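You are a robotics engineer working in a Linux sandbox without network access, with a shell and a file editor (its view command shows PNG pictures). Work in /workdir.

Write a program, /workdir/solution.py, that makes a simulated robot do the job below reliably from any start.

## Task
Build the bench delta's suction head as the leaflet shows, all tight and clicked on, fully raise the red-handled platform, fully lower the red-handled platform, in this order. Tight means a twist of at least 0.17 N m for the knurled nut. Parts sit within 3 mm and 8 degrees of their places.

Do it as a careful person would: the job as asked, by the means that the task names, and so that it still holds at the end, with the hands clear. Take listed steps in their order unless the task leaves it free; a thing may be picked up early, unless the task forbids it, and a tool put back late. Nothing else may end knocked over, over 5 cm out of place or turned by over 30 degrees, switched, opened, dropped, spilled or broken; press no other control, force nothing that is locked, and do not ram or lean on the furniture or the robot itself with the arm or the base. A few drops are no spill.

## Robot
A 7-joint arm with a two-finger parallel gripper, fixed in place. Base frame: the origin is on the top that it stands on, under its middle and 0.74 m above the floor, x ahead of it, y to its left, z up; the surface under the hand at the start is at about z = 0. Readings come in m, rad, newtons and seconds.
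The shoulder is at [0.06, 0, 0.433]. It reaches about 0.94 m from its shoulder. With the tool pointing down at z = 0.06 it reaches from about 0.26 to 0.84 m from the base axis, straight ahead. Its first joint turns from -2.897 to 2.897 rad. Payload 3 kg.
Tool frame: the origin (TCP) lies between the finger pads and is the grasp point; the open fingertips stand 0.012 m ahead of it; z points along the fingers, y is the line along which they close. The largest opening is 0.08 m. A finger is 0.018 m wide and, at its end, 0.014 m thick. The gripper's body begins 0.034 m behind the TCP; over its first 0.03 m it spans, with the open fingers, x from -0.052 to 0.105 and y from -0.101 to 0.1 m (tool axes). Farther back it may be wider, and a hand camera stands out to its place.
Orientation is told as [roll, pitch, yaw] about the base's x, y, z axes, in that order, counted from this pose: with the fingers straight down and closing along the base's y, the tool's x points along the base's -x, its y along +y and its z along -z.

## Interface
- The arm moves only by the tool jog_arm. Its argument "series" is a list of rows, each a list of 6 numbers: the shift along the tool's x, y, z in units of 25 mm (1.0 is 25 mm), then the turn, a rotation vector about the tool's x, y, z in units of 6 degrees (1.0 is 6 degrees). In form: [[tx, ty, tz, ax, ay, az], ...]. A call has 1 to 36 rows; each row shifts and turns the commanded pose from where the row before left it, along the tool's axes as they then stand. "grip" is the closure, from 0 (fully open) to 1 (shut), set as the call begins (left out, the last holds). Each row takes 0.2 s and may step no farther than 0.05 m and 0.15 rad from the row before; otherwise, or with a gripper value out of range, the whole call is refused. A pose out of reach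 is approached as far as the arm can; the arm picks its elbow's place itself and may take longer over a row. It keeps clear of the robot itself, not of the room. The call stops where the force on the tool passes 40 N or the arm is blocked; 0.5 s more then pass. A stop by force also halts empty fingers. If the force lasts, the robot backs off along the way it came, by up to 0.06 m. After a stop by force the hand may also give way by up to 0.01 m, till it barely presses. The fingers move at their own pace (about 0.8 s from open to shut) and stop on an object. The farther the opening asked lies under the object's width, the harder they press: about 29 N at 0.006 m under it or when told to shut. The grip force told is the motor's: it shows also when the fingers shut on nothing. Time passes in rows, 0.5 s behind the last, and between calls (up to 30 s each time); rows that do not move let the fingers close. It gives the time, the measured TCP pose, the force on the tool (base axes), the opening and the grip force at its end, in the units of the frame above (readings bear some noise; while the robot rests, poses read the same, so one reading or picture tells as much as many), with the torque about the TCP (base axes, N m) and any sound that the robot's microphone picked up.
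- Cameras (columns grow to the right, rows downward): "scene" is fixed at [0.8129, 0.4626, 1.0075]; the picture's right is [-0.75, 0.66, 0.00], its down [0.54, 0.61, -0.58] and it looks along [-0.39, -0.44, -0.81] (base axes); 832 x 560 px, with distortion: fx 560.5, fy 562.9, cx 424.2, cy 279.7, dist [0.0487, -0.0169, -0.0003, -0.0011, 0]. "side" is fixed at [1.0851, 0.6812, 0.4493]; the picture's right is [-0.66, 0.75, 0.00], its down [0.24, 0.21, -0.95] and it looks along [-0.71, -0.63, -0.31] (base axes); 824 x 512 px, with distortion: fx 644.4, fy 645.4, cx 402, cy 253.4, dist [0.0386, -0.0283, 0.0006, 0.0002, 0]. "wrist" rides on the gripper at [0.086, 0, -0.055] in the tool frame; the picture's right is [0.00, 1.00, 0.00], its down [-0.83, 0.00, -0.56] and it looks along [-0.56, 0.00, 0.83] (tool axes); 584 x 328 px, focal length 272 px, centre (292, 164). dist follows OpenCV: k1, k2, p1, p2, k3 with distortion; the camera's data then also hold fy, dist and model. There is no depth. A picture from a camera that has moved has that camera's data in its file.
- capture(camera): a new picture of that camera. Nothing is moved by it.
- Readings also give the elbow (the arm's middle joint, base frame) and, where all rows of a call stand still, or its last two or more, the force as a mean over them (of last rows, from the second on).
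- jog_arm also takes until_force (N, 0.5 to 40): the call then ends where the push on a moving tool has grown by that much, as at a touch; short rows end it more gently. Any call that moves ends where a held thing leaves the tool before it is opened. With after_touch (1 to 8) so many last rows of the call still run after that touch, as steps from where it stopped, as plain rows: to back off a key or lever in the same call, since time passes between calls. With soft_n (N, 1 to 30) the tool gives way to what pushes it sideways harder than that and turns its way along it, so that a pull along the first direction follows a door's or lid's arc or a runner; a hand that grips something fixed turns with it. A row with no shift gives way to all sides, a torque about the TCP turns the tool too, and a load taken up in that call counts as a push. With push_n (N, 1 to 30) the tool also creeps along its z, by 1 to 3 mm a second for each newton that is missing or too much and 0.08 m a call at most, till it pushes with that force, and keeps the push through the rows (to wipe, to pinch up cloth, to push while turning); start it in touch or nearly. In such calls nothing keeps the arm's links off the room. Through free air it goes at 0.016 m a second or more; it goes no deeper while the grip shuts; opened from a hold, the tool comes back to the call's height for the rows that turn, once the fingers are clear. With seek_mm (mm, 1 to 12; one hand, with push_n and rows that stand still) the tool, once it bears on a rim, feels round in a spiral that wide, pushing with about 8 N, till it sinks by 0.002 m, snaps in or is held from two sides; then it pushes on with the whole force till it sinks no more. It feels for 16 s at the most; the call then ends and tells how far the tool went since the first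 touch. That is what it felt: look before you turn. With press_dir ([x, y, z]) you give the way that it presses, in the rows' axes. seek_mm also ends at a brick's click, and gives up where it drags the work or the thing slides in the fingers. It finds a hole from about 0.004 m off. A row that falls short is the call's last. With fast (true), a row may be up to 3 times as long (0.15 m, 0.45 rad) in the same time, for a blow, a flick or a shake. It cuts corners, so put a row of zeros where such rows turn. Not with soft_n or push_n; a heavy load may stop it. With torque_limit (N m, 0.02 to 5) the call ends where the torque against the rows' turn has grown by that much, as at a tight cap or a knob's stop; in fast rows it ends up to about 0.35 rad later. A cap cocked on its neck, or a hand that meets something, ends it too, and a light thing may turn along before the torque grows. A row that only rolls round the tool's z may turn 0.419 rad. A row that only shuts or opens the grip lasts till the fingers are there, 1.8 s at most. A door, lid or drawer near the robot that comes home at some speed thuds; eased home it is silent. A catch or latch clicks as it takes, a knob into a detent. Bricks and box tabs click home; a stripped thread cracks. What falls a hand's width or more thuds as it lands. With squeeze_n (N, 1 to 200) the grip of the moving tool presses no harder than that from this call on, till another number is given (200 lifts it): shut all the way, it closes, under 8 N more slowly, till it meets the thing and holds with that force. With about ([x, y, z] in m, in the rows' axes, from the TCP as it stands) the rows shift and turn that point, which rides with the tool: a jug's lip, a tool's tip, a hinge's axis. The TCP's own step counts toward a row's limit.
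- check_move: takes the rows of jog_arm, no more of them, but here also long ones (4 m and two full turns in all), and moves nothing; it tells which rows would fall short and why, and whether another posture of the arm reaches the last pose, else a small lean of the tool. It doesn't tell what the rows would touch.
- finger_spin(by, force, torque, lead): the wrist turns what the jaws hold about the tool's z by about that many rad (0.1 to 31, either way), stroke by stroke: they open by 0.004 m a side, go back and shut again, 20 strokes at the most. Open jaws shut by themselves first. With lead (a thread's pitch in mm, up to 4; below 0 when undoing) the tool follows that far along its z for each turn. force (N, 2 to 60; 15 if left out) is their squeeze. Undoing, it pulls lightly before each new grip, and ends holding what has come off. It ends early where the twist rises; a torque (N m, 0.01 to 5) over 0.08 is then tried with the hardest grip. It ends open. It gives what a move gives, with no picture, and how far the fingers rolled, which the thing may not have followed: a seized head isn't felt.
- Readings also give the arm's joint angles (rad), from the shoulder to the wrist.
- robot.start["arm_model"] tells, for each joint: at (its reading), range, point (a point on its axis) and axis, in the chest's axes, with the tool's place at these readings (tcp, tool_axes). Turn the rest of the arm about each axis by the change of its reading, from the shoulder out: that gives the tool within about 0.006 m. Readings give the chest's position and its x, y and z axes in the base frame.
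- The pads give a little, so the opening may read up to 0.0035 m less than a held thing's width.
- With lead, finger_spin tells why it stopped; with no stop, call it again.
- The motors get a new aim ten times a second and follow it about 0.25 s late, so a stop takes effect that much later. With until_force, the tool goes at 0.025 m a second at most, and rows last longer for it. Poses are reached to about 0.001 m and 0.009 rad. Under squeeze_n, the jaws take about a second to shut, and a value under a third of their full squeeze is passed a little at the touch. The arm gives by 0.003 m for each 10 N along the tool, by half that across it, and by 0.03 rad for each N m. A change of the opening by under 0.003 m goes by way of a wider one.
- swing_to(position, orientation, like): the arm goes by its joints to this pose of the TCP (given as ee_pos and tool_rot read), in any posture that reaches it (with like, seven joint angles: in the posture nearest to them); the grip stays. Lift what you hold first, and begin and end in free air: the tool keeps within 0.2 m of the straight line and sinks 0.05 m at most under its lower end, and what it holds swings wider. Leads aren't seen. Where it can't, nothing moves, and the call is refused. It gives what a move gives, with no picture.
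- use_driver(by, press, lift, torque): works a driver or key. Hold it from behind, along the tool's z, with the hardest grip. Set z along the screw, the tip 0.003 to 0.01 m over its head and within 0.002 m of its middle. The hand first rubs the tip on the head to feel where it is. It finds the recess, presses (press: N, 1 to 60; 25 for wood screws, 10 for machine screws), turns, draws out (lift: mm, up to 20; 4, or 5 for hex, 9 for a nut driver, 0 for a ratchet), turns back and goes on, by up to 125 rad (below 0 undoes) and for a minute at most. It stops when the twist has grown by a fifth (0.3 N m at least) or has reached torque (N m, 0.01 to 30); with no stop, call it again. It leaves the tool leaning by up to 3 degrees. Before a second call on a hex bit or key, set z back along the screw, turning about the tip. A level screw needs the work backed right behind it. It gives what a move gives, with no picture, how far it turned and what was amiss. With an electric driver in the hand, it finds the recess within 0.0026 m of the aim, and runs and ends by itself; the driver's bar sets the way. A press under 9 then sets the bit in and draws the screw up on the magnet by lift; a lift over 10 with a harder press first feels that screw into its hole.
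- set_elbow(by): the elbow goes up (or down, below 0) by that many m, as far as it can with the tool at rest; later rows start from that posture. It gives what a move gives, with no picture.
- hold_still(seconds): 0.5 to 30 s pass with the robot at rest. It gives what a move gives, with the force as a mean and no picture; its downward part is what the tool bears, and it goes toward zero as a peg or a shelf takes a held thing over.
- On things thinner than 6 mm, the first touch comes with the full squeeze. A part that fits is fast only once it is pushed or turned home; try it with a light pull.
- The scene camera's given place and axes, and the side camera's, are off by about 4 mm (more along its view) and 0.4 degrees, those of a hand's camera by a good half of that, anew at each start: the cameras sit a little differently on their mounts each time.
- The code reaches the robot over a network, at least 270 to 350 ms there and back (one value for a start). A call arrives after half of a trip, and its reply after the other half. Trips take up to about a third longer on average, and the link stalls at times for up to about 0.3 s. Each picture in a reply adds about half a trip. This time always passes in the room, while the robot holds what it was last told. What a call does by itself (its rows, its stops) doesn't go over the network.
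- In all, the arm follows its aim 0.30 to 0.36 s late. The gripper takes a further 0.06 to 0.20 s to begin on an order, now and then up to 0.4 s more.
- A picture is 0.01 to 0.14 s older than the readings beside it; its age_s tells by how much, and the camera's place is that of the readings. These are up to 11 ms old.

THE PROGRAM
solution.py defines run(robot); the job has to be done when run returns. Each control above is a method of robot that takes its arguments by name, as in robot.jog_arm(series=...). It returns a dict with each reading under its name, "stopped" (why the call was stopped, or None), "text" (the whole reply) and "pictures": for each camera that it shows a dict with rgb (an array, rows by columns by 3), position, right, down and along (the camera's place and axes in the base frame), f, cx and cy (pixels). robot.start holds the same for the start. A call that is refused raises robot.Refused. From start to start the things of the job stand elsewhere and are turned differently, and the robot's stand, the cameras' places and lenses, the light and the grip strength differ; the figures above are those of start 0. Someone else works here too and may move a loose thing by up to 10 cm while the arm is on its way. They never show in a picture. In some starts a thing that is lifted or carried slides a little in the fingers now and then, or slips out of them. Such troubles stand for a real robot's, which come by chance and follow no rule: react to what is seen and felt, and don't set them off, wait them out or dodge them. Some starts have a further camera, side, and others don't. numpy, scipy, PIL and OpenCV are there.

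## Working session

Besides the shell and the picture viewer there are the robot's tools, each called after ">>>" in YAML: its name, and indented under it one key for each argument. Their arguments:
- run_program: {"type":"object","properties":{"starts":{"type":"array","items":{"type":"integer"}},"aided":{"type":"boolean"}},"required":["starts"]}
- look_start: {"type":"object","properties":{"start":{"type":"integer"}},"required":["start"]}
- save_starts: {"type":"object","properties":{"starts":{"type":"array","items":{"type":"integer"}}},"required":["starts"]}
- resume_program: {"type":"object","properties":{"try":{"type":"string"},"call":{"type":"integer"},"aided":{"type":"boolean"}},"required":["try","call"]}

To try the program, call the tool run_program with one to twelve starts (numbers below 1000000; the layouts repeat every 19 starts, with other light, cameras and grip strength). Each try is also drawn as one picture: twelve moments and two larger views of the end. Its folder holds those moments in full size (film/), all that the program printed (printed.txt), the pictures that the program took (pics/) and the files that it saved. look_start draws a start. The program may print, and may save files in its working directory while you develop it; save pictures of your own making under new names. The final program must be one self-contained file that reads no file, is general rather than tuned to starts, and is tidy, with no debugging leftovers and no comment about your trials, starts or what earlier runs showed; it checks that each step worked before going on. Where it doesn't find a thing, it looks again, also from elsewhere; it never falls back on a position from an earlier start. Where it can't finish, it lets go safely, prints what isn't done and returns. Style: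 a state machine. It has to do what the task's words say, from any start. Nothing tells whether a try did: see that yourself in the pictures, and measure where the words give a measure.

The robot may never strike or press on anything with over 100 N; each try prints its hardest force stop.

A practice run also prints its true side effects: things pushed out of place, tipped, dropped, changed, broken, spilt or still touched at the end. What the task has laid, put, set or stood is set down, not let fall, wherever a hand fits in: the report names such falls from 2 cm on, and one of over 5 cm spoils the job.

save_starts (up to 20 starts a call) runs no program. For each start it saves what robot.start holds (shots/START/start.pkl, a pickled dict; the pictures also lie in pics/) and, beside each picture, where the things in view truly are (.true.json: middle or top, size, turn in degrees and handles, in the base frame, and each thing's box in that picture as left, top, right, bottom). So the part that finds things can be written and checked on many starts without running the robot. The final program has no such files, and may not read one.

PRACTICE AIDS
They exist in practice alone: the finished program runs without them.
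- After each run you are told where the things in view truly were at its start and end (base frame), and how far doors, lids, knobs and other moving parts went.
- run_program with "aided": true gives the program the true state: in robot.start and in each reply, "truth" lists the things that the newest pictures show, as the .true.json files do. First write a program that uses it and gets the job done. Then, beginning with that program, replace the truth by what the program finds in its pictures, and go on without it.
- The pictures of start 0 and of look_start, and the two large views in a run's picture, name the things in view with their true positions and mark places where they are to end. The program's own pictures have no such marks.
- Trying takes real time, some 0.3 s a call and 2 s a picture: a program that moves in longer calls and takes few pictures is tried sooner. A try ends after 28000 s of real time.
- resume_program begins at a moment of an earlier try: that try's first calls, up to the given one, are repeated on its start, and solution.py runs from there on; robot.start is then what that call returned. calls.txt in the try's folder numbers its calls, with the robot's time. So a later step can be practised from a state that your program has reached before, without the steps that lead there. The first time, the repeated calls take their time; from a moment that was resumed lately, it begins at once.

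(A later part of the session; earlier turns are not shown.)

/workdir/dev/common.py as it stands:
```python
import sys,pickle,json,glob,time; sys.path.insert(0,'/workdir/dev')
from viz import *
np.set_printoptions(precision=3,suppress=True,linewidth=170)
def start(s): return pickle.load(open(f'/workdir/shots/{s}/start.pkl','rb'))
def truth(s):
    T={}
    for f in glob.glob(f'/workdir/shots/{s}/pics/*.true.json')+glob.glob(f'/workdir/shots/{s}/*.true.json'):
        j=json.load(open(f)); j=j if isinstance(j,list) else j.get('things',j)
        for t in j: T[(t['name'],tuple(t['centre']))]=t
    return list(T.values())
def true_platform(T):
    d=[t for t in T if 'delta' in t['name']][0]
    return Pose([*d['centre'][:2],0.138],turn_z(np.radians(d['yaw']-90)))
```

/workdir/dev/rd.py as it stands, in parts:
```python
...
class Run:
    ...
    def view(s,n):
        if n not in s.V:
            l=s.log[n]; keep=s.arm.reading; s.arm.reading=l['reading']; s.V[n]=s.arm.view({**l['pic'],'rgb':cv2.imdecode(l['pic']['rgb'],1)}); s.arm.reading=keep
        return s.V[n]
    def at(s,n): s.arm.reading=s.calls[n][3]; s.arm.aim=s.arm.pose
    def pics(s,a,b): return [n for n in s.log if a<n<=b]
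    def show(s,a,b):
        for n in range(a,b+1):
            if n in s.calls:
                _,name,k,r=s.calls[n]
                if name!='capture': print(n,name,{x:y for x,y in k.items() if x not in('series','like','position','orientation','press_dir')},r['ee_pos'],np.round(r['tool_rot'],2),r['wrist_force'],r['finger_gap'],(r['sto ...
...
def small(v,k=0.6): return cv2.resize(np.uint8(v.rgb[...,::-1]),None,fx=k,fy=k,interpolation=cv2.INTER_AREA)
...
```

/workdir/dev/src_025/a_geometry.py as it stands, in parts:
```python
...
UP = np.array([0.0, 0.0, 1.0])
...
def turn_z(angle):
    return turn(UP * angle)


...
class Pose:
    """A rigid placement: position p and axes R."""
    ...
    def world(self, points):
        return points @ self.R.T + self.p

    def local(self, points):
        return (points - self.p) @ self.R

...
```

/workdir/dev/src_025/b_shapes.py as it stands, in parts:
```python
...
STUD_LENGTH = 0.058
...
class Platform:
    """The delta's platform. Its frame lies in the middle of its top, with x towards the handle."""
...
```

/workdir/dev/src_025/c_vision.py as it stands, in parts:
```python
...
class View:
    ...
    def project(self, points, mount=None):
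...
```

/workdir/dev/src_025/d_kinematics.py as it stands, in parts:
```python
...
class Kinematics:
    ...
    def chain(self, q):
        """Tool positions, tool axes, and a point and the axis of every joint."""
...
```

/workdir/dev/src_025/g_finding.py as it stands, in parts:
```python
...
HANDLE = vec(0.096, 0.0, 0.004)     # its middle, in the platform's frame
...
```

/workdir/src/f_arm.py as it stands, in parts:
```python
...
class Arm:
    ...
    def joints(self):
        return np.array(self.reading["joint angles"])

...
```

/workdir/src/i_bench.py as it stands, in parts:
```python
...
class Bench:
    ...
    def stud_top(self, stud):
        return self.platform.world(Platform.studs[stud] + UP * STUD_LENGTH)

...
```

View /workdir/runs/027_start120/film.png

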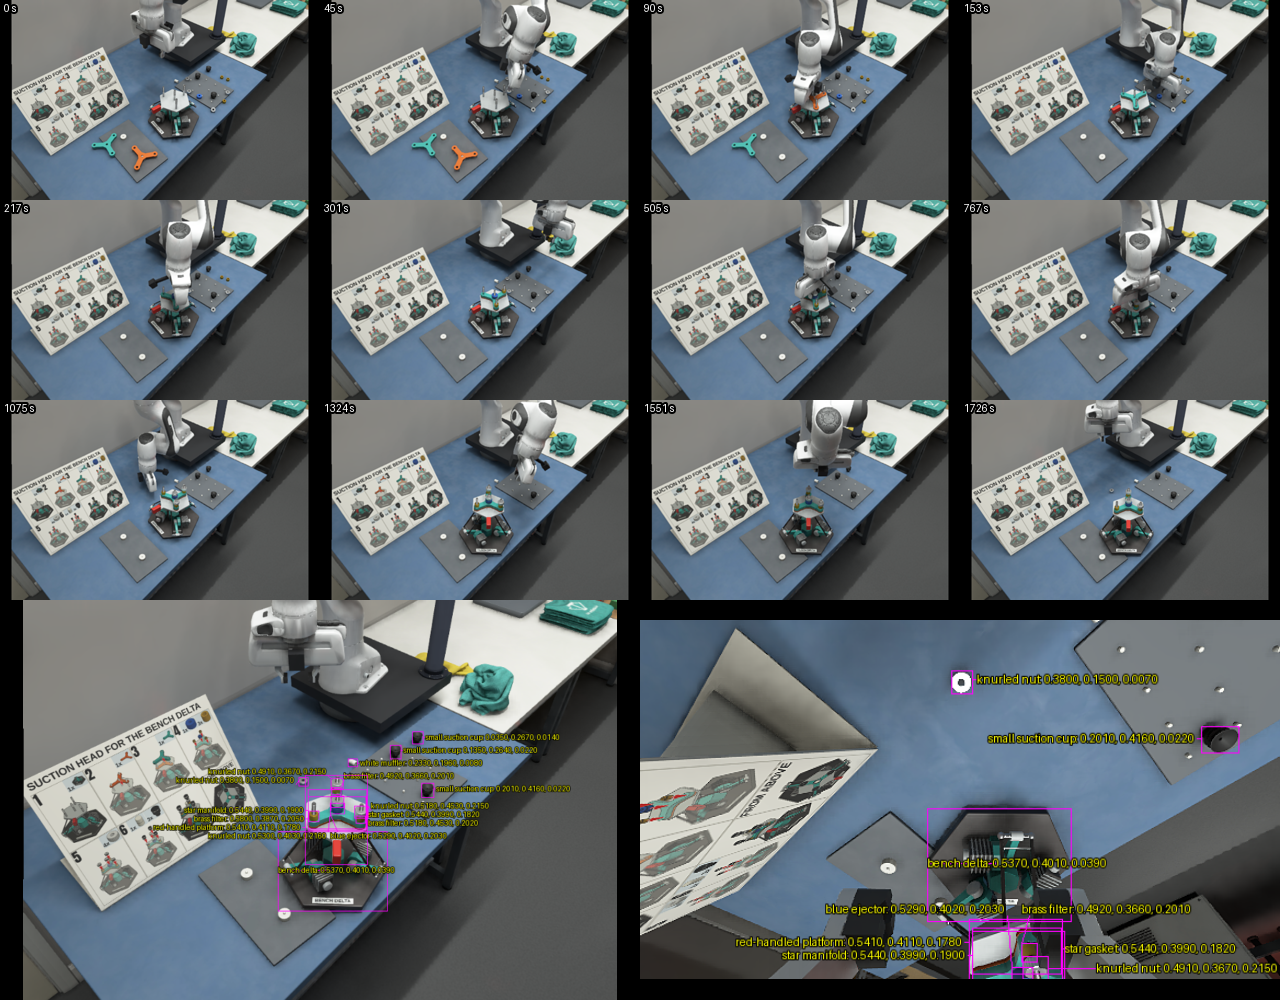

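```bash
cd /workdir; cat > dev/t70.py <<'E'
from rd import *
r=Run('027_start120')
r.show(296,392)
print(r.pics(280,395))
ims=[]
for n in r.pics(285,392):
    v=r.view(n); im=small(v,0.55)
    uv=v.project(r.bench.platform.p[None])
    cv2.putText(im,str(n),(4,16),0,0.6,(0,255,255),2); ims.append(im)
while len(ims)%5: ims.append(ims[0]*0)
cv2.imwrite('/workdir/v/a70.png',np.vstack([np.hstack(ims[i:i+5]) for i in range(0,len(ims),5)]))
E
cd dev; python t70.py
```

```text
296 swing_to {} [0.2833, 0.4605, 0.1496] [-0.    0.21 -0.43] [-0.4, 0.4, 0.6] 0.0348  
297 swing_to {} [0.2712, 0.4772, 0.0786] [-0.   -0.18 -1.48] [-0.7, 0.4, -0.8] 0.0348  
299 swing_to {} [0.2721, 0.4769, 0.1503] [-0.   -0.17 -1.48] [0.1, 0.1, -0.2] 0.0348  
300 swing_to {} [0.2735, 0.4665, 0.0709] [ 0.    0.   -0.85] [0.1, -0.2, 0.1] 0.0348  
301 jog_arm {'grip': 0.564320670626963} [0.2734, 0.4665, 0.0709] [ 0.    0.   -0.85] [-0.3, 0.1, -0.6] 0.0348  
303 jog_arm {'until_force': 5} [0.2741, 0.4662, 0.0379] [ 0.    0.   -0.85] [0.5, -0.1, -1.1] 0.0348  
304 jog_arm {} [0.2739, 0.4662, 0.0381] [ 0.    0.   -0.85] [0.1, 0.2, 0.1] 0.0348  
305 jog_arm {} [0.273, 0.4668, 0.037] [-0.   -0.   -0.85] [-0.2, -0.7, 0.0] 0.0348  
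306 jog_arm {} [0.2733, 0.467, 0.0381] [ 0.    0.   -0.85] [-0.4, -0.4, -0.3] 0.0348  
307 jog_arm {'until_force': 4} [0.2735, 0.467, 0.0212] [ 0.    0.   -0.85] [0.1, 0.7, 0.3] 0.0348  
308 jog_arm {'grip': 1.0} [0.2746, 0.4689, 0.0239] [ 0.01  0.   -0.85] [1.7, 1.8, 4.2] 0.0126  
309 jog_arm {} [0.273, 0.4663, 0.0458] [ 0.    0.   -0.85] [0.5, -0.1, 0.4] 0.0126  
310 jog_arm {'until_force': 15} [0.2728, 0.467, 0.0758] [ 0.    0.   -0.85] [0.2, -0.2, -0.6] 0.0126  
311 swing_to {} [0.2729, 0.4664, 0.2499] [ 0.    0.   -0.85] [-0.4, 0.7, -0.5] 0.0126  
312 swing_to {} [0.3737, 0.1211, 0.1716] [0.   0.38 0.36] [0.8, 0.9, -1.0] 0.0126  
314 swing_to {} [0.3703, 0.1198, 0.0783] [-0.   -0.   -0.53] [0.0, -0.9, -0.8] 0.0126  
315 jog_arm {'until_force': 5} [0.3706, 0.1197, 0.0312] [ 0.   -0.   -0.52] [-0.6, -1.0, -0.6] 0.0126  
316 jog_arm {'until_force': 2.5} [0.3705, 0.1197, 0.0239] [ 0.   -0.   -0.52] [0.7, 1.0, 0.9] 0.0126 stopped in row 10: the force on the tool changed by as much  
317 jog_arm {} [0.3704, 0.1196, 0.0239] [ 0.   -0.   -0.52] [0.1, 0.8, 0.9] 0.0126  
318 jog_arm {'grip': 0.6925} [0.3704, 0.1196, 0.0239] [ 0.   -0.   -0.52] [0.5, -0.4, 0.6] 0.0248  
319 jog_arm {} [0.3698, 0.1191, 0.0546] [ 0.   -0.   -0.52] [0.6, 0.5, -0.1] 0.0248  
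320 jog_arm {'until_force': 15} [0.3698, 0.1188, 0.0654] [ 0.   -0.   -0.52] [-0.6, 0.5, 0.6] 0.0248  
321 swing_to {} [0.3819, 0.1243, 0.1443] [0.   0.38 0.37] [0.2, 0.9, 0.9] 0.0248  
323 swing_to {} [0.3722, 0.1137, 0.0913] [0.   0.   1.93] [0.4, 0.6, 0.1] 0.0248  
325 swing_to {} [0.3722, 0.1131, 0.15] [0.   0.   1.93] [0.1, -0.3, -0.8] 0.0248  
326 swing_to {} [0.3751, 0.1092, 0.0883] [ 0.    0.21 -1.2 ] [-0.7, -0.9, 0.0] 0.0248  
328 swing_to {} [0.3805, 0.1242, 0.2501] [ 0.   -0.18 -2.77] [-0.4, -0.4, -0.2] 0.0248  
329 swing_to {} [0.3812, 0.1247, 0.0794] [ 0.   -0.18 -2.77] [1.0, 0.7, -1.4] 0.0248  
331 swing_to {} [0.3716, 0.1224, 0.1079] [0.   0.78 1.05] [0.7, -0.2, 0.1] 0.0248  
332 jog_arm {'grip': 0.5650000000000001} [0.3717, 0.1225, 0.1078] [0.   0.78 1.05] [0.0, 0.3, -0.7] 0.0346  
333 jog_arm {'until_force': 6} [0.3719, 0.1227, 0.0653] [0.   0.78 1.05] [-0.2, 0.3, 0.4] 0.0346  
335 jog_arm {'until_force': 5} [0.3719, 0.1222, 0.0335] [0.   0.78 1.05] [0.2, 0.5, -0.3] 0.0346  
336 jog_arm {} [0.3719, 0.1221, 0.0336] [0.   0.78 1.05] [0.5, -0.4, 0.1] 0.0346  
337 jog_arm {} [0.3728, 0.1224, 0.0329] [0.   0.79 1.05] [-0.2, 0.9, 0.3] 0.0346  
338 jog_arm {} [0.3732, 0.1227, 0.0317] [0.   0.78 1.05] [-0.1, -0.5, -0.1] 0.0346  
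339 jog_arm {'until_force': 4} [0.3754, 0.1227, 0.0279] [-0.    0.78  1.04] [-0.5, -0.6, 0.0] 0.0346 stopped in row 4: the arm was blocked (hand on something out 
340 jog_arm {'until_force': 15} [0.3749, 0.1227, 0.1052] [-0.    0.78  1.04] [0.4, 0.3, -0.6] 0.0346  
341 swing_to {} [0.3825, 0.1243, 0.1439] [0.   0.38 0.37] [0.1, -0.4, -0.2] 0.0346  
343 swing_to {} [0.3727, 0.1153, 0.0984] [ 0.   -0.    1.94] [-0.9, -0.7, 0.4] 0.0346  
345 swing_to {} [0.372, 0.1149, 0.15] [ 0.   -0.    1.94] [0.2, 1.0, -0.1] 0.0346  
346 swing_to {} [0.3754, 0.1095, 0.0876] [ 0.    0.21 -1.2 ] [0.0, -0.3, -0.1] 0.0346  
348 swing_to {} [0.3808, 0.1242, 0.2501] [-0.   -0.17 -2.77] [0.3, 0.3, 0.3] 0.0346  
349 swing_to {} [0.3804, 0.1241, 0.0799] [-0.   -0.18 -2.77] [0.5, 0.0, 0.1] 0.0346  
351 swing_to {} [0.3719, 0.1226, 0.0915] [ 0.   -0.35 -2.09] [-0.3, 0.2, 1.2] 0.0346  
352 jog_arm {'grip': 0.5650000000000001} [0.3722, 0.1229, 0.0915] [ 0.   -0.35 -2.09] [0.8, 0.2, 0.2] 0.0346  
353 jog_arm {'until_force': 6} [0.3721, 0.1228, 0.0651] [ 0.   -0.35 -2.09] [0.2, -0.7, -0.5] 0.0346  
355 jog_arm {'until_force': 5} [0.3717, 0.1216, 0.0321] [ 0.   -0.35 -2.09] [-0.4, 0.7, -0.4] 0.0346  
356 jog_arm {} [0.3716, 0.1215, 0.0322] [ 0.   -0.35 -2.09] [-0.2, 0.2, -0.2] 0.0346  
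357 jog_arm {} [0.3714, 0.123, 0.0313] [ 0.   -0.35 -2.09] [-0.6, 0.1, 0.5] 0.0346  
358 jog_arm {} [0.3716, 0.1228, 0.0324] [ 0.   -0.35 -2.09] [-0.7, -0.4, 0.3] 0.0346  
359 jog_arm {'until_force': 4} [0.3722, 0.1224, 0.0155] [ 0.   -0.35 -2.09] [-0.4, 0.1, -0.7] 0.0346  
360 jog_arm {'grip': 1.0} [0.3721, 0.1223, 0.0154] [ 0.   -0.35 -2.09] [1.2, -0.5, 0.0] 0.0219  
361 jog_arm {} [0.3723, 0.1228, 0.0407] [ 0.   -0.35 -2.09] [0.8, -0.7, -0.3] 0.0219  
362 jog_arm {'until_force': 15} [0.372, 0.1225, 0.07] [ 0.   -0.35 -2.09] [0.7, 0.1, -0.3] 0.0219  
363 swing_to {} [0.3721, 0.1224, 0.1499] [-0.   -0.35 -2.09] [-0.3, -0.4, -0.1] 0.0219  
364 swing_to {} [0.3742, 0.1214, 0.1718] [0.   0.39 0.37] [-0.5, -0.5, -0.4] 0.0219  
366 swing_to {} [0.3709, 0.1225, 0.1069] [0.   0.78 1.05] [0.0, 0.3, 0.1] 0.0219  
367 jog_arm {'until_force': 5} [0.3717, 0.1215, 0.0232] [0.   0.79 1.05] [0.1, -0.9, 0.5] 0.0219  
368 jog_arm {'until_force': 2.5} [0.3717, 0.1216, 0.0148] [0.   0.78 1.05] [-0.6, -0.5, 0.7] 0.0219 stopped in row 11: the force on the tool changed by as much  
369 jog_arm {} [0.3708, 0.1217, 0.0156] [0.   0.79 1.05] [0.5, 0.6, 0.1] 0.0219  
370 jog_arm {'grip': 0.57625} [0.3712, 0.1216, 0.0152] [0.   0.79 1.05] [-0.7, -0.4, 0.6] 0.034  
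371 jog_arm {} [0.3706, 0.1218, 0.0453] [0.   0.79 1.05] [0.4, 0.3, 0.6] 0.034  
372 jog_arm {'until_force': 15} [0.3705, 0.1222, 0.069] [0.   0.79 1.05] [-0.2, 0.0, -0.2] 0.034  
373 swing_to {} [0.3814, 0.1228, 0.1432] [-0.    0.38  0.36] [-0.6, 0.2, 0.3] 0.034  
375 swing_to {} [0.3736, 0.1182, 0.0877] [ 0.   -0.    1.95] [0.6, 0.1, 0.7] 0.034  
377 swing_to {} [0.3717, 0.122, 0.0666] [-0.  0.  0.] [-0.4, 0.7, -0.7] 0.034  
378 jog_arm {'grip': 0.5650000000000001} [0.3717, 0.1221, 0.0666] [-0.  0.  0.] [0.2, 0.7, 0.0] 0.0348  
380 jog_arm {'until_force': 5} [0.3712, 0.1219, 0.0311] [-0.  0.  0.] [-0.2, -0.4, -0.3] 0.0348  
381 jog_arm {} [0.371, 0.1219, 0.0311] [-0.  0.  0.] [-0.2, -0.3, 0.3] 0.0348  
382 jog_arm {} [0.3713, 0.1225, 0.033] [ 0. -0. -0.] [0.5, 0.0, 0.4] 0.0348  
383 jog_arm {} [0.3709, 0.1218, 0.0319] [-0.  0.  0.] [0.2, -0.3, -0.3] 0.0348  
384 jog_arm {'until_force': 4} [0.3719, 0.1222, 0.0148] [-0.  0.  0.] [-0.1, 0.3, 0.4] 0.0348  
385 jog_arm {'grip': 1.0} [0.3717, 0.1221, 0.0147] [-0.  0.  0.] [-0.4, 0.2, 0.6] 0.0229  
386 jog_arm {} [0.3711, 0.122, 0.0395] [-0.  0.  0.] [-0.2, 0.7, 0.0] 0.0229  
387 jog_arm {'until_force': 15} [0.3715, 0.1225, 0.0695] [-0.  0.  0.] [-0.7, 0.2, 0.6] 0.0229  
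388 swing_to {} [0.3718, 0.122, 0.2498] [-0.  0.  0.] [0.2, 0.5, -0.2] 0.0229  
389 swing_to {} [0.4669, 0.3153, 0.2269] [0.   0.01 0.59] [-5.0, -6.4, 0.5] 0.0216  
391 swing_to {} [0.4592, 0.3447, 0.2681] [0.   0.44 0.72] [3.1, -9.3, -1.8] 0.0219  
[286, 289, 291, 295, 298, 302, 313, 322, 324, 327, 330, 334, 342, 344, 347, 350, 354, 365, 374, 376, 379, 390, 392, 394]
```

```bash
cd /workdir; awk '/>> FETCH \[\(.nut., 2\)/{f=1} f' runs/027_start139/log.txt | cut -c1-260 | head -70
```

```text
>> FETCH [('nut', 2)] t 1232.7 call 337
examine nut 1 [(0.5, array([0.6804, 0.2745, 0.0169]), 21)]
examine nut 2 [(0.51, array([0.6799, 0.277 , 0.0149]), 28)]
examine nut 3 [(0.46, array([0.6812, 0.2747, 0.0153]), 15)]
examine nut 4 [(0.4, array([0.6781, 0.2754, 0.0162]), 27)]
>> FETCH [('nut', 2)] t 1256.4 call 346
examine nut 1 [(0.73, array([0.2708, 0.4664, 0.0169]), 52)]
examine nut 2 [(0.67, array([0.2716, 0.4679, 0.0103]), 48)]
examine nut 3 [(0.68, array([0.2716, 0.468 , 0.0102]), 48)]
examine nut 4 [(0.65, array([0.2715, 0.4682, 0.0096]), 48)]
>> PICK [('nut', 2)] t 1291.0 call 358
hover 0.43 [-0.4 -0.2  0. ] 1.0
grasp lean 0 opening 0.012 tips 0.0082 lack 0.0
>> SET_DOWN [('nut', 2)] t 1318.8 call 370
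in hand [0.72 0.63] [(array([-0.1,  0.2, -0.1]), 0.0), (array([ 1. ,  0.2, -0.9]), 0.0)]
set down [0.37 0.12 0.  ] left 0.0061 lean 0 tilt 90
>> FETCH [('nut', 2)] t 1345.0 call 380
examine nut 1 [(0.56, array([0.3745, 0.1182, 0.0165]), 83)]
examine nut 2 [(0.57, array([0.3724, 0.1199, 0.0092]), 89)]
examine nut 3 [(0.67, array([0.3727, 0.1191, 0.0102]), 90)]
examine nut 4 [(0.67, array([0.3728, 0.119 , 0.0103]), 90)]
>> PICK [('nut', 2)] t 1368.5 call 391
hover 0.56 [ 0.2 -0.   0. ] 1.0
grasp lean 45 opening 0.012 tips 0.0004 lack 0.0
>> SET_DOWN [('nut', 2)] t 1393.8 call 402
in hand [0.58 0.5 ] [(array([ 0.4, -0. ,  0.1]), 0.1), (array([ 0. , -0.1,  0.5]), 1.2)]
set down [0.37 0.12 0.  ] left 0.0051 lean 35 tilt 10
>> FETCH [('nut', 2)] t 1416.2 call 411
examine nut 1 [(0.96, array([0.3717, 0.1227, 0.0055]), 15)]
examine nut 2 [(0.86, array([0.3703, 0.1219, 0.0055]), 0)]
>> PICK [('nut', 2)] t 1427.9 call 416
hover 0.83 [ 0.1 -0.2  0. ] 1.0
grasp lean 0 opening 0.012 tips 0.0025 lack 0.0
>> MOUNT [('nut', 2)] t 1447.9 call 426
in hand [0.15 0.6 ] [(array([0.1, 0.4, 0.1]), 0.1), (array([0.7, 0. , 4.4]), 15.9)]
platform [0.21 0.19] [array([ 0.1, -0. ]), array([-10.6,  -8.7])]
MOUNT: the platform is not where it was
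>> MEASURE [('nut', 2)] t 1455.1 call 430
   #437 swing_to {} the held thing left the tool; the commanded pose is now the measured one  [0.4148, 0.3954, 0.2707] [1.4, -0.4, -1.1] 0.0
MEASURE: the part slipped out of the fingers
>> SEARCH [('nut', 2)] t 1470.2 call 437
>> FETCH [('nut', 2)] t 1483.1 call 447
examine nut 1 [(0.47, array([0.3184, 0.2634, 0.0151]), 77)]
examine nut 2 [(0.25, array([0.3096, 0.2615, 0.0205]), 89)]
>> FETCH [('nut', 2)] t 1492.6 call 452
examine nut 1 [(0.48, array([0.2338, 0.1964, 0.009 ]), 36)]
   #455 swing_to {} the force on the tool passed its limit at 40 N (the readings are from after the stop); the  [0.291, 0.241, 0.1229] [-0.4, -1.5, -0.6] 0.0
FETCH: the force on the tool passed its limit at 40 N (the readings are from after the stop); the commanded pose is now the measured one
>> FETCH [('nut', 2)] t 1499.5 call 455
examine nut 1 [(0.51, array([0.2324, 0.1963, 0.0107]), 85)]
   #458 swing_to {} the force on the tool passed its limit at 40 N (the readings are from after the stop); the  [0.2913, 0.245, 0.1193] [0.5, 0.4, -0.3] 0.0
FETCH: the force on the tool passed its limit at 40 N (the readings are from after the stop); the commanded pose is now the measured one
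>> FETCH [('nut', 2)] t 1505.6 call 458
examine nut 1 [(0.48, array([0.2338, 0.1967, 0.0093]), 37)]
   #461 swing_to {} the force on the tool passed its limit at 40 N (the readings are from after the stop); the  [0.2888, 0.2369, 0.1258] [-0.4, -1.7, 0.3] 0.0
FETCH: the force on the tool passed its limit at 40 N (the readings are from after the stop); the commanded pose is now the measured one
>> FETCH [('nut', 2)] t 1511.6 call 461
examine nut 1 [(0.47, array([0.2325, 0.1961, 0.0111]), 89)]
   #464 swing_to {} the force on the tool passed its limit at 40 N (the readings are from after the stop); the  [0.2766, 0.2358, 0.1074] [-3.5, -8.9, -2.5] 0.0
FETCH: the force on the tool passed its limit at 40 N (the readings are from after the stop); the commanded pose is now the measured one
>> FETCH [('nut', 2)] t 1518.0 call 464
examine nut 1 [(0.51, array([0.2338, 0.1965, 0.009 ]), 37)]
   #467 swing_to {} the force on the tool passed its limit at 45 N (the readings are from after the stop); the  [0.2868, 0.244, 0.1207] [-0.1, 0.2, 0.8] 0.0
FETCH: the force on the tool passed its limit at 45 N (the readings are from after the stop); the commanded pose is now the measured one
>> FETCH [('nut', 2)] t 1525.1 call 467
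examine nut 1 [(0.48, array([0.2336, 0.1966, 0.0092]), 37)]
   #470 swing_to {} the force on the tool passed its limit at 40 N (the readings are from after the stop); the  [0.276, 0.2441, 0.1049] [0.5, -0.2, -0.6] 0.0
FETCH: the force on the tool passed its limit at 40 N (the readings are from after the stop); the commanded pose is now the measured one
>> FETCH [('nut', 2)] t 1531.9 call 470
examine nut 1 [(0.5, array([0.233 , 0.1965, 0.0102]), 75)]
```

View /workdir/v/a70.png

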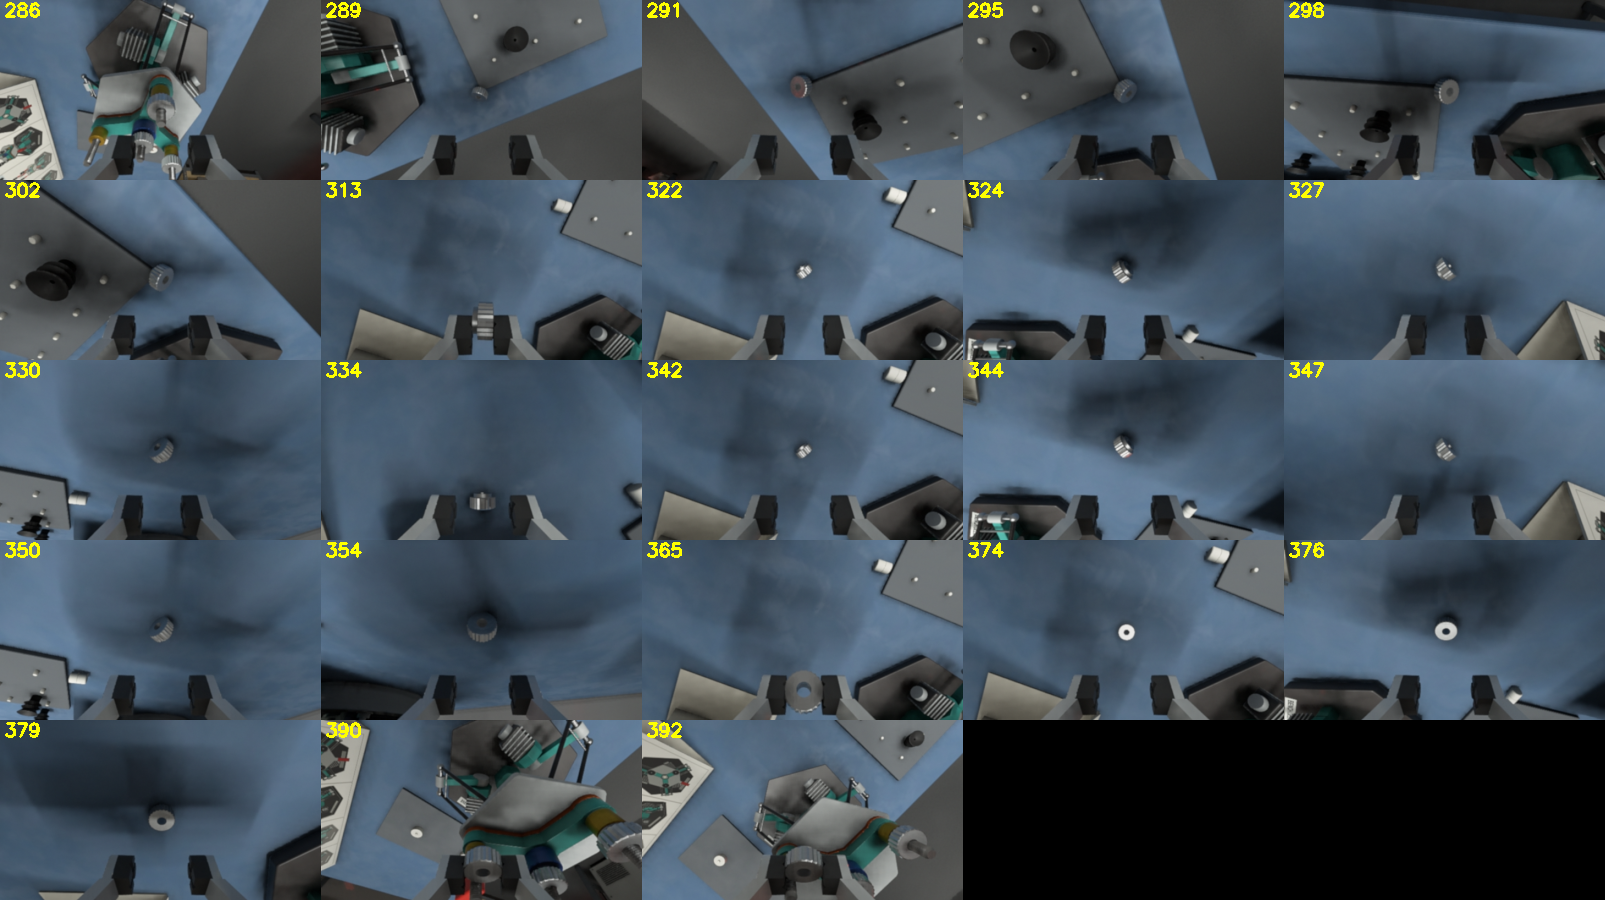

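```bash
cd /workdir; cat src/d_kinematics.py src/e_terrain.py src/i_bench.py; grep -n "BODY\|def finger_points" -A6 src/b_shapes.py | head -70
```

```text
from c_vision import *  #dev

# ---------------------------------------------------------------- kinematics


def dots(a, b):
    return np.sum(a * b, axis=-1)


def spun(v, axis, angle):
    """Vectors turned about a unit axis; all arguments may be stacks."""
    c, s = np.cos(angle)[..., None], np.sin(angle)[..., None]
    return v * c + np.cross(axis, v) * s + axis * dots(axis, v)[..., None] * (1 - c)


def angle_about(axis, a, b):
    """The turn about a unit axis that takes the direction of a to that of b."""
    return np.arctan2(dots(axis, np.cross(a, b)), dots(a, b) - dots(axis, a) * dots(axis, b))


def triad(a, b):
    normal = unit(np.cross(a, b))
    return np.stack([a, normal, np.cross(a, normal)], axis=-1)


class Kinematics:
    """The arm's joints as robot.start describes them. All methods work on many postures at once."""

    def __init__(self, start):
        model = start["arm_model"]
        chest = Pose(start["chest position"], np.array(start["chest axes"]).T)
        self.at = np.array(model["at"])
        self.low, self.high = np.array(model["range"]).T
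        self.points = chest.world(np.array(model["point"]))
        self.axes = unit(np.array(model["axis"]) @ chest.R.T)
        self.skews = np.cross(np.eye(3), self.axes[:, None])
        self.tool = chest @ Pose(model["tcp"], np.array(model["tool_axes"]).T)
        self.shoulder = self.points[0]

    def chain(self, q):
        """Tool positions, tool axes, and a point and the axis of every joint."""
        n = len(q)
        R, p = np.tile(np.eye(3), (n, 1, 1)), np.zeros((n, 3))
        points, axes = np.empty((n, 7, 3)), np.empty((n, 7, 3))
        for i, K in enumerate(self.skews):
            a = (q[:, i] - self.at[i])[:, None, None]
            points[:, i], axes[:, i] = R @ self.points[i] + p, R @ self.axes[i]
            R = R @ (np.eye(3) + np.sin(a) * K + (1 - np.cos(a)) * (K @ K))
            p = points[:, i] - R @ self.points[i]
        return R @ self.tool.p + p, R @ self.tool.R, points, axes

    def pose(self, q):
        p, R, _, _ = self.chain(np.array([q]))
        return Pose(p[0], R[0])

    def room(self, q):
        """How far each joint is from its nearer limit."""
        return np.minimum(q - self.low, self.high - q)

    def postures(self, goal):
        """The joint angles that reach a pose, for many angles of the last joint and four branches.

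        The same row holds the same branch for every pose; it is NaN where the arm can't reach.
        """
        a, shoulder, elbow, wrist = self.axes, self.shoulder, self.points[3], self.points[4]
        rolls = np.arange(self.low[6], self.high[6], 0.06)
        t7 = np.repeat(rolls, 4) - self.at[6]
        swivel, mirror = np.tile([1, 1, -1, -1], len(rolls)), np.tile([1, -1, 1, -1], len(rolls))
        move = goal @ self.tool.inverse()
        arm = move.world(self.points[6] + spun(wrist - self.points[6], a[6], -t7)) - shoulder
        hinge = spun(a[5], a[6], -t7) @ move.R.T
        upper, lower = shoulder - elbow, wrist - elbow
        with np.errstate(invalid="ignore", divide="ignore"):
            inner = np.arccos((upper @ upper + lower @ lower - dots(arm, arm))
                              / (2 * np.linalg.norm(upper) * np.linalg.norm(lower)))
            t4 = angle_about(a[3], lower, upper) - inner
            chord, forearm = unit(spun(lower, a[3], t4) - upper), spun(a[4], a[3], t4)
            across = unit(np.cross(hinge, arm))
            toward = np.cross(across, hinge)
            share = dots(chord, forearm) / dots(toward, unit(arm))
            aimed = toward * share[:, None] + across * (swivel * np.sqrt(1 - share ** 2))[:, None]
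        R = triad(unit(arm), aimed) @ triad(chord, forearm).transpose(0, 2, 1)
        pointing = R @ a[2]
        pitch = unit(np.cross(a[0], pointing)) * mirror[:, None]
        t1 = angle_about(a[0], a[1], pitch)
        t2 = angle_about(pitch, spun(a[2], a[0], t1), pointing)
        t3 = angle_about(pointing, pitch, R @ a[1])
        t5 = angle_about(aimed, (R @ spun(a[5], a[3], t4)[..., None])[..., 0], hinge)
        t6 = angle_about(hinge, aimed, spun(a[4], a[6], -t7) @ move.R.T)
        middle = (self.low + self.high) / 2
        q = middle + wrap(np.column_stack([t1, t2, t3, t4, t5, t6, t7]) + self.at - middle)
        q[~(self.room(q) > 0).all(axis=1)] = np.nan
        return q
from d_kinematics import *  #dev

# ------------------------------------------------------------------ clearance

HAND_FITTINGS = ((-0.04, -0.048), (-0.054, -0.048), (-0.054, -0.07), (-0.054, -0.092),      # x and z of their edges
                 (0.05, -0.08), (0.074, -0.064), (0.086, -0.057), (0.098, -0.051), (0.111, -0.072))


def box_points(x, y, z, spacing):
    """A grid of points that fills a box."""
    sides = [np.linspace(low, high, int(np.ceil((high - low) / spacing - 1e-6)) + 1) for low, high in (x, y, z)]
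    return np.stack(np.meshgrid(*sides), axis=-1).reshape(-1, 3)


def finger_points(gap, spacing=0.0046):
    g = gap / 2
    one = np.vstack([box_points((-0.009, 0.009), (g, g + 0.014), (-0.010, 0.012), spacing),
                     box_points((-0.011, 0.011), (g + 0.006, g + 0.022), (-0.022, -0.022), spacing)])
    return np.vstack([one, one * vec(1, -1, 1)])


def body_points(spacing):
    return np.vstack([box_points((-0.022, 0.022), (-0.101, 0.101), (-0.034, -0.034), spacing),
                      box_points((-0.028, 0.028), (-0.101, 0.101), (-0.065, -0.065), 2 * spacing),
                      box_points((-0.032, 0.032), (-0.101, 0.101), (-0.1, -0.1), 2 * spacing),
                      ring(0.05, -0.14, 12)[0], ring(0.05, -0.2, 12)[0]]
                     + [box_points((x, x), (-0.018, 0.018), (z, z), spacing) for x, z in HAND_FITTINGS])


BODY_FINE, BODY_COARSE = body_points(0.012), body_points(0.026)


class Terrain:
    """How high things stand within a square of the table, on a grid."""

    def __init__(self, centre, half, cell):
        self.corner, self.cell = centre[:2] - half, cell
        self.height = np.zeros((int(2 * half / cell),) * 2, np.float32)
        self.grown = {}

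    def grid(self, z=0.0):
        steps = np.arange(len(self.height)) * self.cell
        x, y = np.meshgrid(self.corner[0] + steps, self.corner[1] + steps)
        return np.dstack([x, y, np.full_like(x, z)])

    def cells(self, points):
        return np.round((points[..., :2] - self.corner) / self.cell).astype(np.int32)

    def at(self, layer, points):
        index = np.clip(self.cells(points), 0, len(self.height) - 1)
        return layer[index[..., 1], index[..., 0]]

    def footprint(self, points):
        layer = np.zeros(self.height.shape, np.uint8)
        return cv2.fillConvexPoly(layer, cv2.convexHull(self.cells(points)), 1) > 0

    def add(self, points):
        """Enters something that fills the outline of these points, up to the highest of them."""
        np.maximum(self.height, points[:, 2].max(), out=self.height, where=self.footprint(points))

    def clearance(self, points, margin):
        """How far each point is over all that stands within the margin round it."""
        if margin not in self.grown:
            self.grown[margin] = cv2.dilate(self.height, disc(margin / self.cell))
        return points[..., 2] - self.at(self.grown[margin], points)

    def lack(self, tool, gaps, margin=0.002):
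        """How much higher the hand must be to stay clear of everything, at each of these openings."""
        fingers = min(self.clearance(tool.world(finger_points(gap)), margin).min() for gap in gaps)
        body = self.clearance(tool.world(BODY_FINE), 2 * margin + 0.002).min()
        return float(max(0.0, 0.001 - fingers, 0.002 - body))


def disc(radius):
    return cv2.getStructuringElement(cv2.MORPH_ELLIPSE, (2 * int(round(radius)) + 1,) * 2)
from h_parts import *  #dev

# --------------------------------------------------------------------- bench

STAND = box_points((-0.205, 0.148), (-0.14, 0.217), (0.107, 0.107), 0.025)
COLUMN = ring(0.075, 0.5, 16, (0.06, 0.0))[0]
WALL_GAP = 0.265
HANDLE_BLOCK = box_corners((0.06, 0.116), (-0.009, 0.009), (0.018,))
SEATS = {"gasket": 0.0, "manifold": 0.005, "ejector": 0.017, "filter": 0.017,
         "nut": 0.031, "muffler": 0.049, "cup": 0.049}      # heights of the parts' feet over the platform


def seat_of(kind, stud):
    """The pose of a mounted part in the platform's frame."""
    return Pose(Platform.studs[stud] + UP * (SEATS[kind] + SHAPES[kind].height / 2), turn_z(STUD_ANGLES[0]))


class Bench:
    """What is known of the table and of the things on it."""

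    def __init__(self, shoulder):
        self.shoulder = shoulder
        self.plan = Terrain(np.zeros(3), 1.1, 0.01)
        self.blue = np.zeros(self.plan.height.shape, bool)
        self.platform = None
        self.outline = Platform()
        self.leaflet = None
        self.surveyed = False
        self.overviews = []     # pictures of the table from above, the newest first
        self.mounted = []       # shape and pose of each part on the platform, in its frame
        self.sighted = []       # doubt, kind and place of what may be a loose part
        self.ruled_out = []     # kind and place of what turned out to be none

    def note_table(self, view):
        tone, shown = view.tones_at(self.plan.grid())
        self.blue |= cv2.morphologyEx(np.uint8(is_table(tone) & shown), cv2.MORPH_OPEN, disc(1)) > 0

    @property
    def on_table(self):
        """The cells of the plan within the table's outline."""
        cells = max(blobs(self.blue), key=len, default=np.zeros((1, 2), int))
        return self.plan.footprint(self.plan.grid()[cells[:, 1], cells[:, 0]])

    def from_wall(self, points):
        """How far points are at least from the wall, which runs behind both the leaflet and the robot."""
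        if self.leaflet is None:
            return np.ones(points.shape[:-1])
        ways = [(points - anchor) @ self.leaflet.R for anchor in (self.leaflet.p, self.shoulder)]
        return np.max([WALL_GAP + way[..., 0] - 0.17 * np.abs(way[..., 1]) for way in ways], axis=0)

    def fixtures(self):
        """The outlines of what may hide the table from a camera."""
        bodies = [np.vstack([STAND, STAND * vec(1, 1, 0)]), np.vstack([COLUMN * vec(1, 1, 0.5), COLUMN * vec(1, 1, 0.2)])]
        if self.platform is not None:
            top = np.vstack([ring(0.072, STUD_LENGTH, 12)[0], HANDLE_BLOCK])
            bodies.append(self.platform.world(np.vstack([ring(0.124, -0.138, 6)[0], ring(0.124, -0.118, 6)[0], top])))
        if self.leaflet is not None:
            board = Leaflet().face(vec(-1.04, 1.04), vec(0, 1)[:, None])
            bodies.append(self.leaflet.world(np.vstack([board + vec(0.01, 0, 0), board[:2] - vec(Leaflet.BASE, 0, 0)])))
        return bodies

    def open_ground(self, view, grid):
        """Which points of a grid on the table the picture shows, and not too flatly."""
        shown = view.pick(view.clear_of(self.fixtures()), view.project(grid)) > 0
        return shown & (flat(grid - view.eye) < 1.1 * view.eye[2])

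    def note_parts(self, view):
        """Enters and returns what a picture shows of loose parts."""
        patch = Terrain(view.eye, 1.1 * view.eye[2], 0.002)
        on_table = grown(self.on_table, disc(1))
        fresh = [(doubt + flat(place - view.eye), kind, place)
                 for doubt, kind, place in sightings(view, patch, self.open_ground(view, patch.grid(0.012)))
                 if self.plan.at(on_table, place)
                 and not any(kind == other and flat(place - there) < 0.012 for other, there in self.ruled_out)]
        kept = []
        for doubt, kind, place in sorted(fresh + self.sighted, key=lambda item: item[0]):
            if not any(kind == other and flat(place - there) < 0.9 * SHAPES[kind].radius + 0.005 for _, other, there in kept):
                kept.append((doubt, kind, place))
        self.sighted = kept
        return fresh

    def forget(self, place, radius):
        self.sighted = [item for item in self.sighted if flat(item[2] - place) > radius]

    def rule_out(self, kind, place):
        self.ruled_out.append((kind, place))
        self.sighted = [item for item in self.sighted if item[1] != kind or flat(item[2] - place) > 0.012]

    def stud_top(self, stud):
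        return self.platform.world(Platform.studs[stud] + UP * STUD_LENGTH)

    def enter(self, kind, stud):
        """Notes that a part now sits on a stud."""
        self.mounted.append((SHAPES[kind], seat_of(kind, stud)))
        self.outline.covered[... if is_star(kind) else stud] = SEATS[kind] + SHAPES[kind].height

    def terrain(self, centre=np.zeros(3), half=1.1, cell=0.008, floor=LOOSE_HEIGHT, handle=True):
        """Heights of the fixtures and of what is mounted, over a level floor."""
        terrain = Terrain(centre, half, cell)
        terrain.height += floor if self.surveyed else Leaflet.LENGTH
        for points in (STAND, COLUMN, ring(0.015, 1.5, 16, POST[:2])[0]):
            terrain.add(points)
        if self.leaflet is not None:
            terrain.height[self.from_wall(terrain.grid()) < 0] = 1.5
            for along in np.linspace(0.1, 1.0, 10):
                edge = Leaflet().face(vec(-1.04, 1.04), along) + vec(0.025, 0, 0)
                back = edge * vec(0, 1, 1) - vec(Leaflet.BASE + 0.01, 0, 0)
                terrain.add(self.leaflet.world(np.vstack([edge, back])))
        if self.platform is not None:
            pieces = [ring(0.124, -0.118, 6)[0], ring(0.098, -0.063, 18)[0], ring(0.071, 0, 6, start=np.pi / 6)[0]]
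            pieces += [box_corners((0, out), (-0.026, 0.026), (top,)) @ turn_z(a).T
                       for a in STUD_ANGLES for out, top in ((0.13, -0.078), (0.105, -0.048), (0.085, -0.018))]
            pieces += [ring(STUD_RADIUS, STUD_LENGTH, 8, stud[:2])[0] for stud in Platform.studs]
            pieces += [HANDLE_BLOCK] * handle
            pieces += [pose.world(shape.hull()) for shape, pose in self.mounted]
            for points in pieces:
                terrain.add(self.platform.world(points))
        return terrain

    @property
    def level(self):
        """The height of the table, as the arm's readings have it."""
        return self.platform.p[2] - PLATFORM_HEIGHT

    def ground(self, centre, views, part=None):
        """A fine map of the heights round a place, from close views, without the part that is to be taken."""
        terrain = self.terrain(centre, 0.2, 0.002, floor=0.0)
        grid = terrain.grid(0.009)
        height = np.full(grid.shape[:2], LOOSE_HEIGHT, np.float32)
        known = np.zeros(height.shape, bool)
        for view in reversed(views + self.overviews):
            own = np.zeros_like(known) if part is None else part.hides(view, terrain, 0.009)
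            shown = self.open_ground(view, grid) & ~(own & known)
            height[shown] = relief(view.tones_at(grid)[0], own, terrain.cell)[shown]
            known |= shown & ~own & (view in views)
        terrain.height = np.maximum(terrain.height, height) + np.float32(self.level)
        if part is not None and not is_star(part.kind):
            for place in part.pegs_beside():
                terrain.add(ring(0.003, PEG_HEIGHT, 8, place[:2])[0])
        own = 0.0 if part is None else part.shape.radius + 0.008
        for doubt, kind, place in self.sighted:
            if kind == "nut" and doubt < 1.0 and flat(place - centre) > own:
                terrain.add(ring(0.011, 0.024, 8, place[:2])[0])
        return terrain

    def free_spots(self, near, radius):
        """Places on the bare table for a part of this radius, with room all round, the best first."""
        grid, fixtures = self.plan.grid(), self.terrain(floor=0.0)
        bare = self.blue & (fixtures.at(fixtures.height, grid) < 0.01)
        for doubt, kind, place in self.sighted:
            bare &= (doubt > 1.0) | (flat(grid - place) > SHAPES[kind].radius + 0.008)
        room = cv2.distanceTransform(np.uint8(bare), cv2.DIST_L2, 3) * self.plan.cell - radius
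        spare = cv2.distanceTransform(np.uint8(bare | ~self.on_table), cv2.DIST_L2, 3) * self.plan.cell
        toward_post = unit((grid - self.shoulder)[..., :2]) @ unit((POST - self.shoulder)[:2])
        cost = (4 * np.maximum(0, toward_post - 0.6) + 10 * np.maximum(0, 0.15 - spare)
                + 10 * np.maximum(0, 0.06 - room) + 10 * np.maximum(0, 0.3 - self.from_wall(grid))
                + 6 * np.maximum(0, np.abs(flat(grid - self.shoulder) - 0.47) - 0.1)
                + flat(grid - near) + 1e3 * (room < 0.02))
        while cost.min() < 1e3:
            spot = grid.reshape(-1, 3)[cost.argmin()]
            cost += 1e3 * (flat(grid - spot) < 0.07)
            yield spot
```

```bash
cd /workdir; cat > dev/t71.py <<'E'
from rd import *
for name,a,b in (('027_start120',330,389),('027_start139',391,429)):
    r=Run(name); print(name, r.bench.platform.p, [r.bench.stud_top(s) for s in range(3)], r.bench.platform.world(HANDLE))
    P=Pose([0.45,0.366,0.138],turn_z(np.radians(79-90)))
    studs=np.array([P.world(Platform.studs[s]+UP*h) for s in range(4) for h in np.linspace(0,STUD_LENGTH,7)])
    for n in range(a,b+1):
        if n in r.calls and r.calls[n][1]!='capture':
            r.at(n); p,R,pts,ax=r.arm.kin.chain(r.arm.joints[None])
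            tool=r.arm.pose
            L=tool.local(studs); d=np.linalg.norm(L-np.clip(L,[0,0,-0.27],[0,0,0]),axis=1); i=d.argmin()
            w=np.linalg.norm(studs-pts[0,4],axis=1).min()
            if d[i]<0.12 or w<0.14: print(n,r.calls[n][1],tool.p,'stud in tool',L[i].round(3),'d',d[i].round(3),'wrist',tool.local(pts[0,4]).round(3),'dist',w.round(3), r.arm.reading['wrist_force'],r.arm.reading['torque'],r.arm.reading.get('heard'))
E
cd dev; python t71.py
```

```text
027_start120 [0.4796 0.3893 0.141 ] [array([0.5272, 0.4103, 0.199 ]), array([0.4377, 0.4201, 0.199 ]), array([0.474 , 0.3377, 0.199 ])] [0.557  0.3326 0.145 ]
331 swing_to [0.3716 0.1224 0.1079] stud in tool [-0.091  0.015 -0.215] d 0.092 wrist [ 0.088  0.004 -0.206] dist 0.179 [0.7, -0.2, 0.1] [-0.01, 0.02, -0.03] None
332 jog_arm [0.3717 0.1225 0.1078] stud in tool [-0.091  0.015 -0.215] d 0.092 wrist [ 0.088  0.004 -0.206] dist 0.179 [0.0, 0.3, -0.7] [-0.02, 0.02, -0.01] None
333 jog_arm [0.3719 0.1227 0.0653] stud in tool [-0.06   0.015 -0.245] d 0.062 wrist [ 0.088  0.001 -0.207] dist 0.154 [-0.2, 0.3, 0.4] [-0.01, 0.02, -0.06] None
335 jog_arm [0.3719 0.1222 0.0335] stud in tool [-0.038  0.016 -0.268] d 0.041 wrist [ 0.088 -0.001 -0.206] dist 0.142 [0.2, 0.5, -0.3] [0.01, -0.01, 0.01] None
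336 jog_arm [0.3719 0.1221 0.0336] stud in tool [-0.039  0.016 -0.268] d 0.042 wrist [ 0.088 -0.001 -0.206] dist 0.142 [0.5, -0.4, 0.1] [-0.03, 0.0, -0.01] None
337 jog_arm [0.3728 0.1224 0.0329] stud in tool [-0.036  0.015 -0.268] d 0.039 wrist [ 0.088 -0.002 -0.207] dist 0.139 [-0.2, 0.9, 0.3] [0.04, -0.01, 0.04] None
338 jog_arm [0.3732 0.1227 0.0317] stud in tool [-0.036  0.016 -0.268] d 0.039 wrist [ 0.088 -0.002 -0.207] dist 0.14 [-0.1, -0.5, -0.1] [0.0, -0.02, -0.01] None
339 jog_arm [0.3754 0.1227 0.0279] stud in tool [-0.034  0.018 -0.27 ] d 0.039 wrist [ 0.088 -0.002 -0.207] dist 0.139 [-0.5, -0.6, 0.0] [0.0, 0.02, 0.01] None
340 jog_arm [0.3749 0.1227 0.1052] stud in tool [-0.089  0.018 -0.215] d 0.09 wrist [ 0.088  0.004 -0.207] dist 0.177 [0.4, 0.3, -0.6] [0.04, 0.0, 0.0] None
366 swing_to [0.3709 0.1225 0.1069] stud in tool [-0.09   0.014 -0.216] d 0.091 wrist [ 0.088  0.004 -0.207] dist 0.178 [0.0, 0.3, 0.1] [-0.03, 0.01, -0.05] None
367 jog_arm [0.3717 0.1215 0.0232] stud in tool [-0.031  0.016 -0.275] d 0.035 wrist [ 0.088 -0.003 -0.207] dist 0.139 [0.1, -0.9, 0.5] [0.03, 0.04, 0.03] None
368 jog_arm [0.3717 0.1216 0.0148] stud in tool [-0.025  0.015 -0.281] d 0.032 wrist [ 0.088 -0.003 -0.208] dist 0.136 [-0.6, -0.5, 0.7] [0.0, -0.01, 0.04] None
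369 jog_arm [0.3708 0.1217 0.0156] stud in tool [-0.025  0.015 -0.281] d 0.032 wrist [ 0.088 -0.003 -0.207] dist 0.136 [0.5, 0.6, 0.1] [0.01, -0.01, 0.0] None
370 jog_arm [0.3712 0.1216 0.0152] stud in tool [-0.025  0.015 -0.281] d 0.032 wrist [ 0.088 -0.003 -0.207] dist 0.136 [-0.7, -0.4, 0.6] [0.01, 0.03, 0.01] None
371 jog_arm [0.3706 0.1218 0.0453] stud in tool [-0.047  0.014 -0.26 ] d 0.049 wrist [ 0.088 -0.001 -0.207] dist 0.145 [0.4, 0.3, 0.6] [0.03, 0.0, 0.03] None
372 jog_arm [0.3705 0.1222 0.069 ] stud in tool [-0.063  0.015 -0.243] d 0.065 wrist [ 0.088  0.001 -0.207] dist 0.156 [-0.2, 0.0, -0.2] [0.02, 0.0, 0.03] None
389 swing_to [0.4669 0.3153 0.2269] stud in tool [-0.001  0.001  0.031] d 0.031 wrist [ 0.088 -0.006 -0.208] dist 0.255 [-5.0, -6.4, 0.5] [-0.03, -0.01, -0.05] None
027_start139 [0.4501 0.3665 0.1372] [array([0.484 , 0.4059, 0.1952]), array([0.399 , 0.3761, 0.1952]), array([0.4673, 0.3174, 0.1952])] [0.5444 0.3487 0.1412]
392 swing_to [0.3737 0.1213 0.1332] stud in tool [-0.108  0.018 -0.197] d 0.11 wrist [ 0.088  0.009 -0.207] dist 0.196 [0.1, -0.4, -0.9] [0.02, -0.02, 0.01] None
393 jog_arm [0.3737 0.1214 0.1332] stud in tool [-0.108  0.018 -0.197] d 0.109 wrist [ 0.088  0.009 -0.207] dist 0.196 [-0.4, 0.3, 0.4] [-0.01, 0.0, -0.03] None
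394 jog_arm [0.373  0.1207 0.066 ] stud in tool [-0.061  0.018 -0.245] d 0.064 wrist [ 0.088  0.004 -0.207] dist 0.155 [-0.8, -0.4, 0.4] [-0.01, 0.0, -0.03] None
396 jog_arm [0.3734 0.1206 0.0316] stud in tool [-0.037  0.017 -0.269] d 0.041 wrist [ 0.088  0.001 -0.207] dist 0.141 [0.3, -0.6, 1.5] [-0.01, -0.02, 0.03] None
397 jog_arm [0.3735 0.1206 0.0318] stud in tool [-0.037  0.018 -0.269] d 0.041 wrist [ 0.088  0.002 -0.207] dist 0.141 [0.6, -0.1, -0.6] [0.01, 0.02, 0.01] None
398 jog_arm [0.375  0.1218 0.0318] stud in tool [-0.036  0.019 -0.268] d 0.04 wrist [ 0.088  0.002 -0.206] dist 0.139 [0.4, -0.1, -0.3] [0.02, 0.03, -0.01] None
399 jog_arm [0.3741 0.1208 0.0328] stud in tool [-0.038  0.018 -0.268] d 0.042 wrist [ 0.088  0.002 -0.207] dist 0.141 [-0.4, -0.7, -0.6] [-0.01, 0.01, 0.0] None
400 jog_arm [0.3738 0.1214 0.0169] stud in tool [-0.027  0.018 -0.279] d 0.033 wrist [ 0.088  0.002 -0.207] dist 0.136 [-0.1, -0.6, -0.6] [0.02, -0.03, 0.02] None
401 jog_arm [0.3736 0.1213 0.0156] stud in tool [-0.026  0.018 -0.28 ] d 0.033 wrist [ 0.088  0.001 -0.208] dist 0.136 [0.3, -0.2, 0.4] [0.02, 0.0, 0.01] None
402 jog_arm [0.3731 0.1208 0.0396] stud in tool [-0.042  0.017 -0.264] d 0.046 wrist [ 0.088  0.003 -0.207] dist 0.143 [0.0, -0.1, 0.0] [0.01, 0.02, 0.03] None
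403 jog_arm [0.3742 0.121  0.0724] stud in tool [-0.066  0.018 -0.24 ] d 0.068 wrist [ 0.088  0.005 -0.207] dist 0.158 [-0.6, -0.1, -0.5] [0.02, 0.02, -0.01] None
429 swing_to [0.4674 0.3138 0.2264] stud in tool [-0.003  0.002  0.03 ] d 0.031 wrist [ 0.079  0.04  -0.206] dist 0.253 [-1.4, -11.9, 0.7] [-0.14, 0.01, -0.07] None
```

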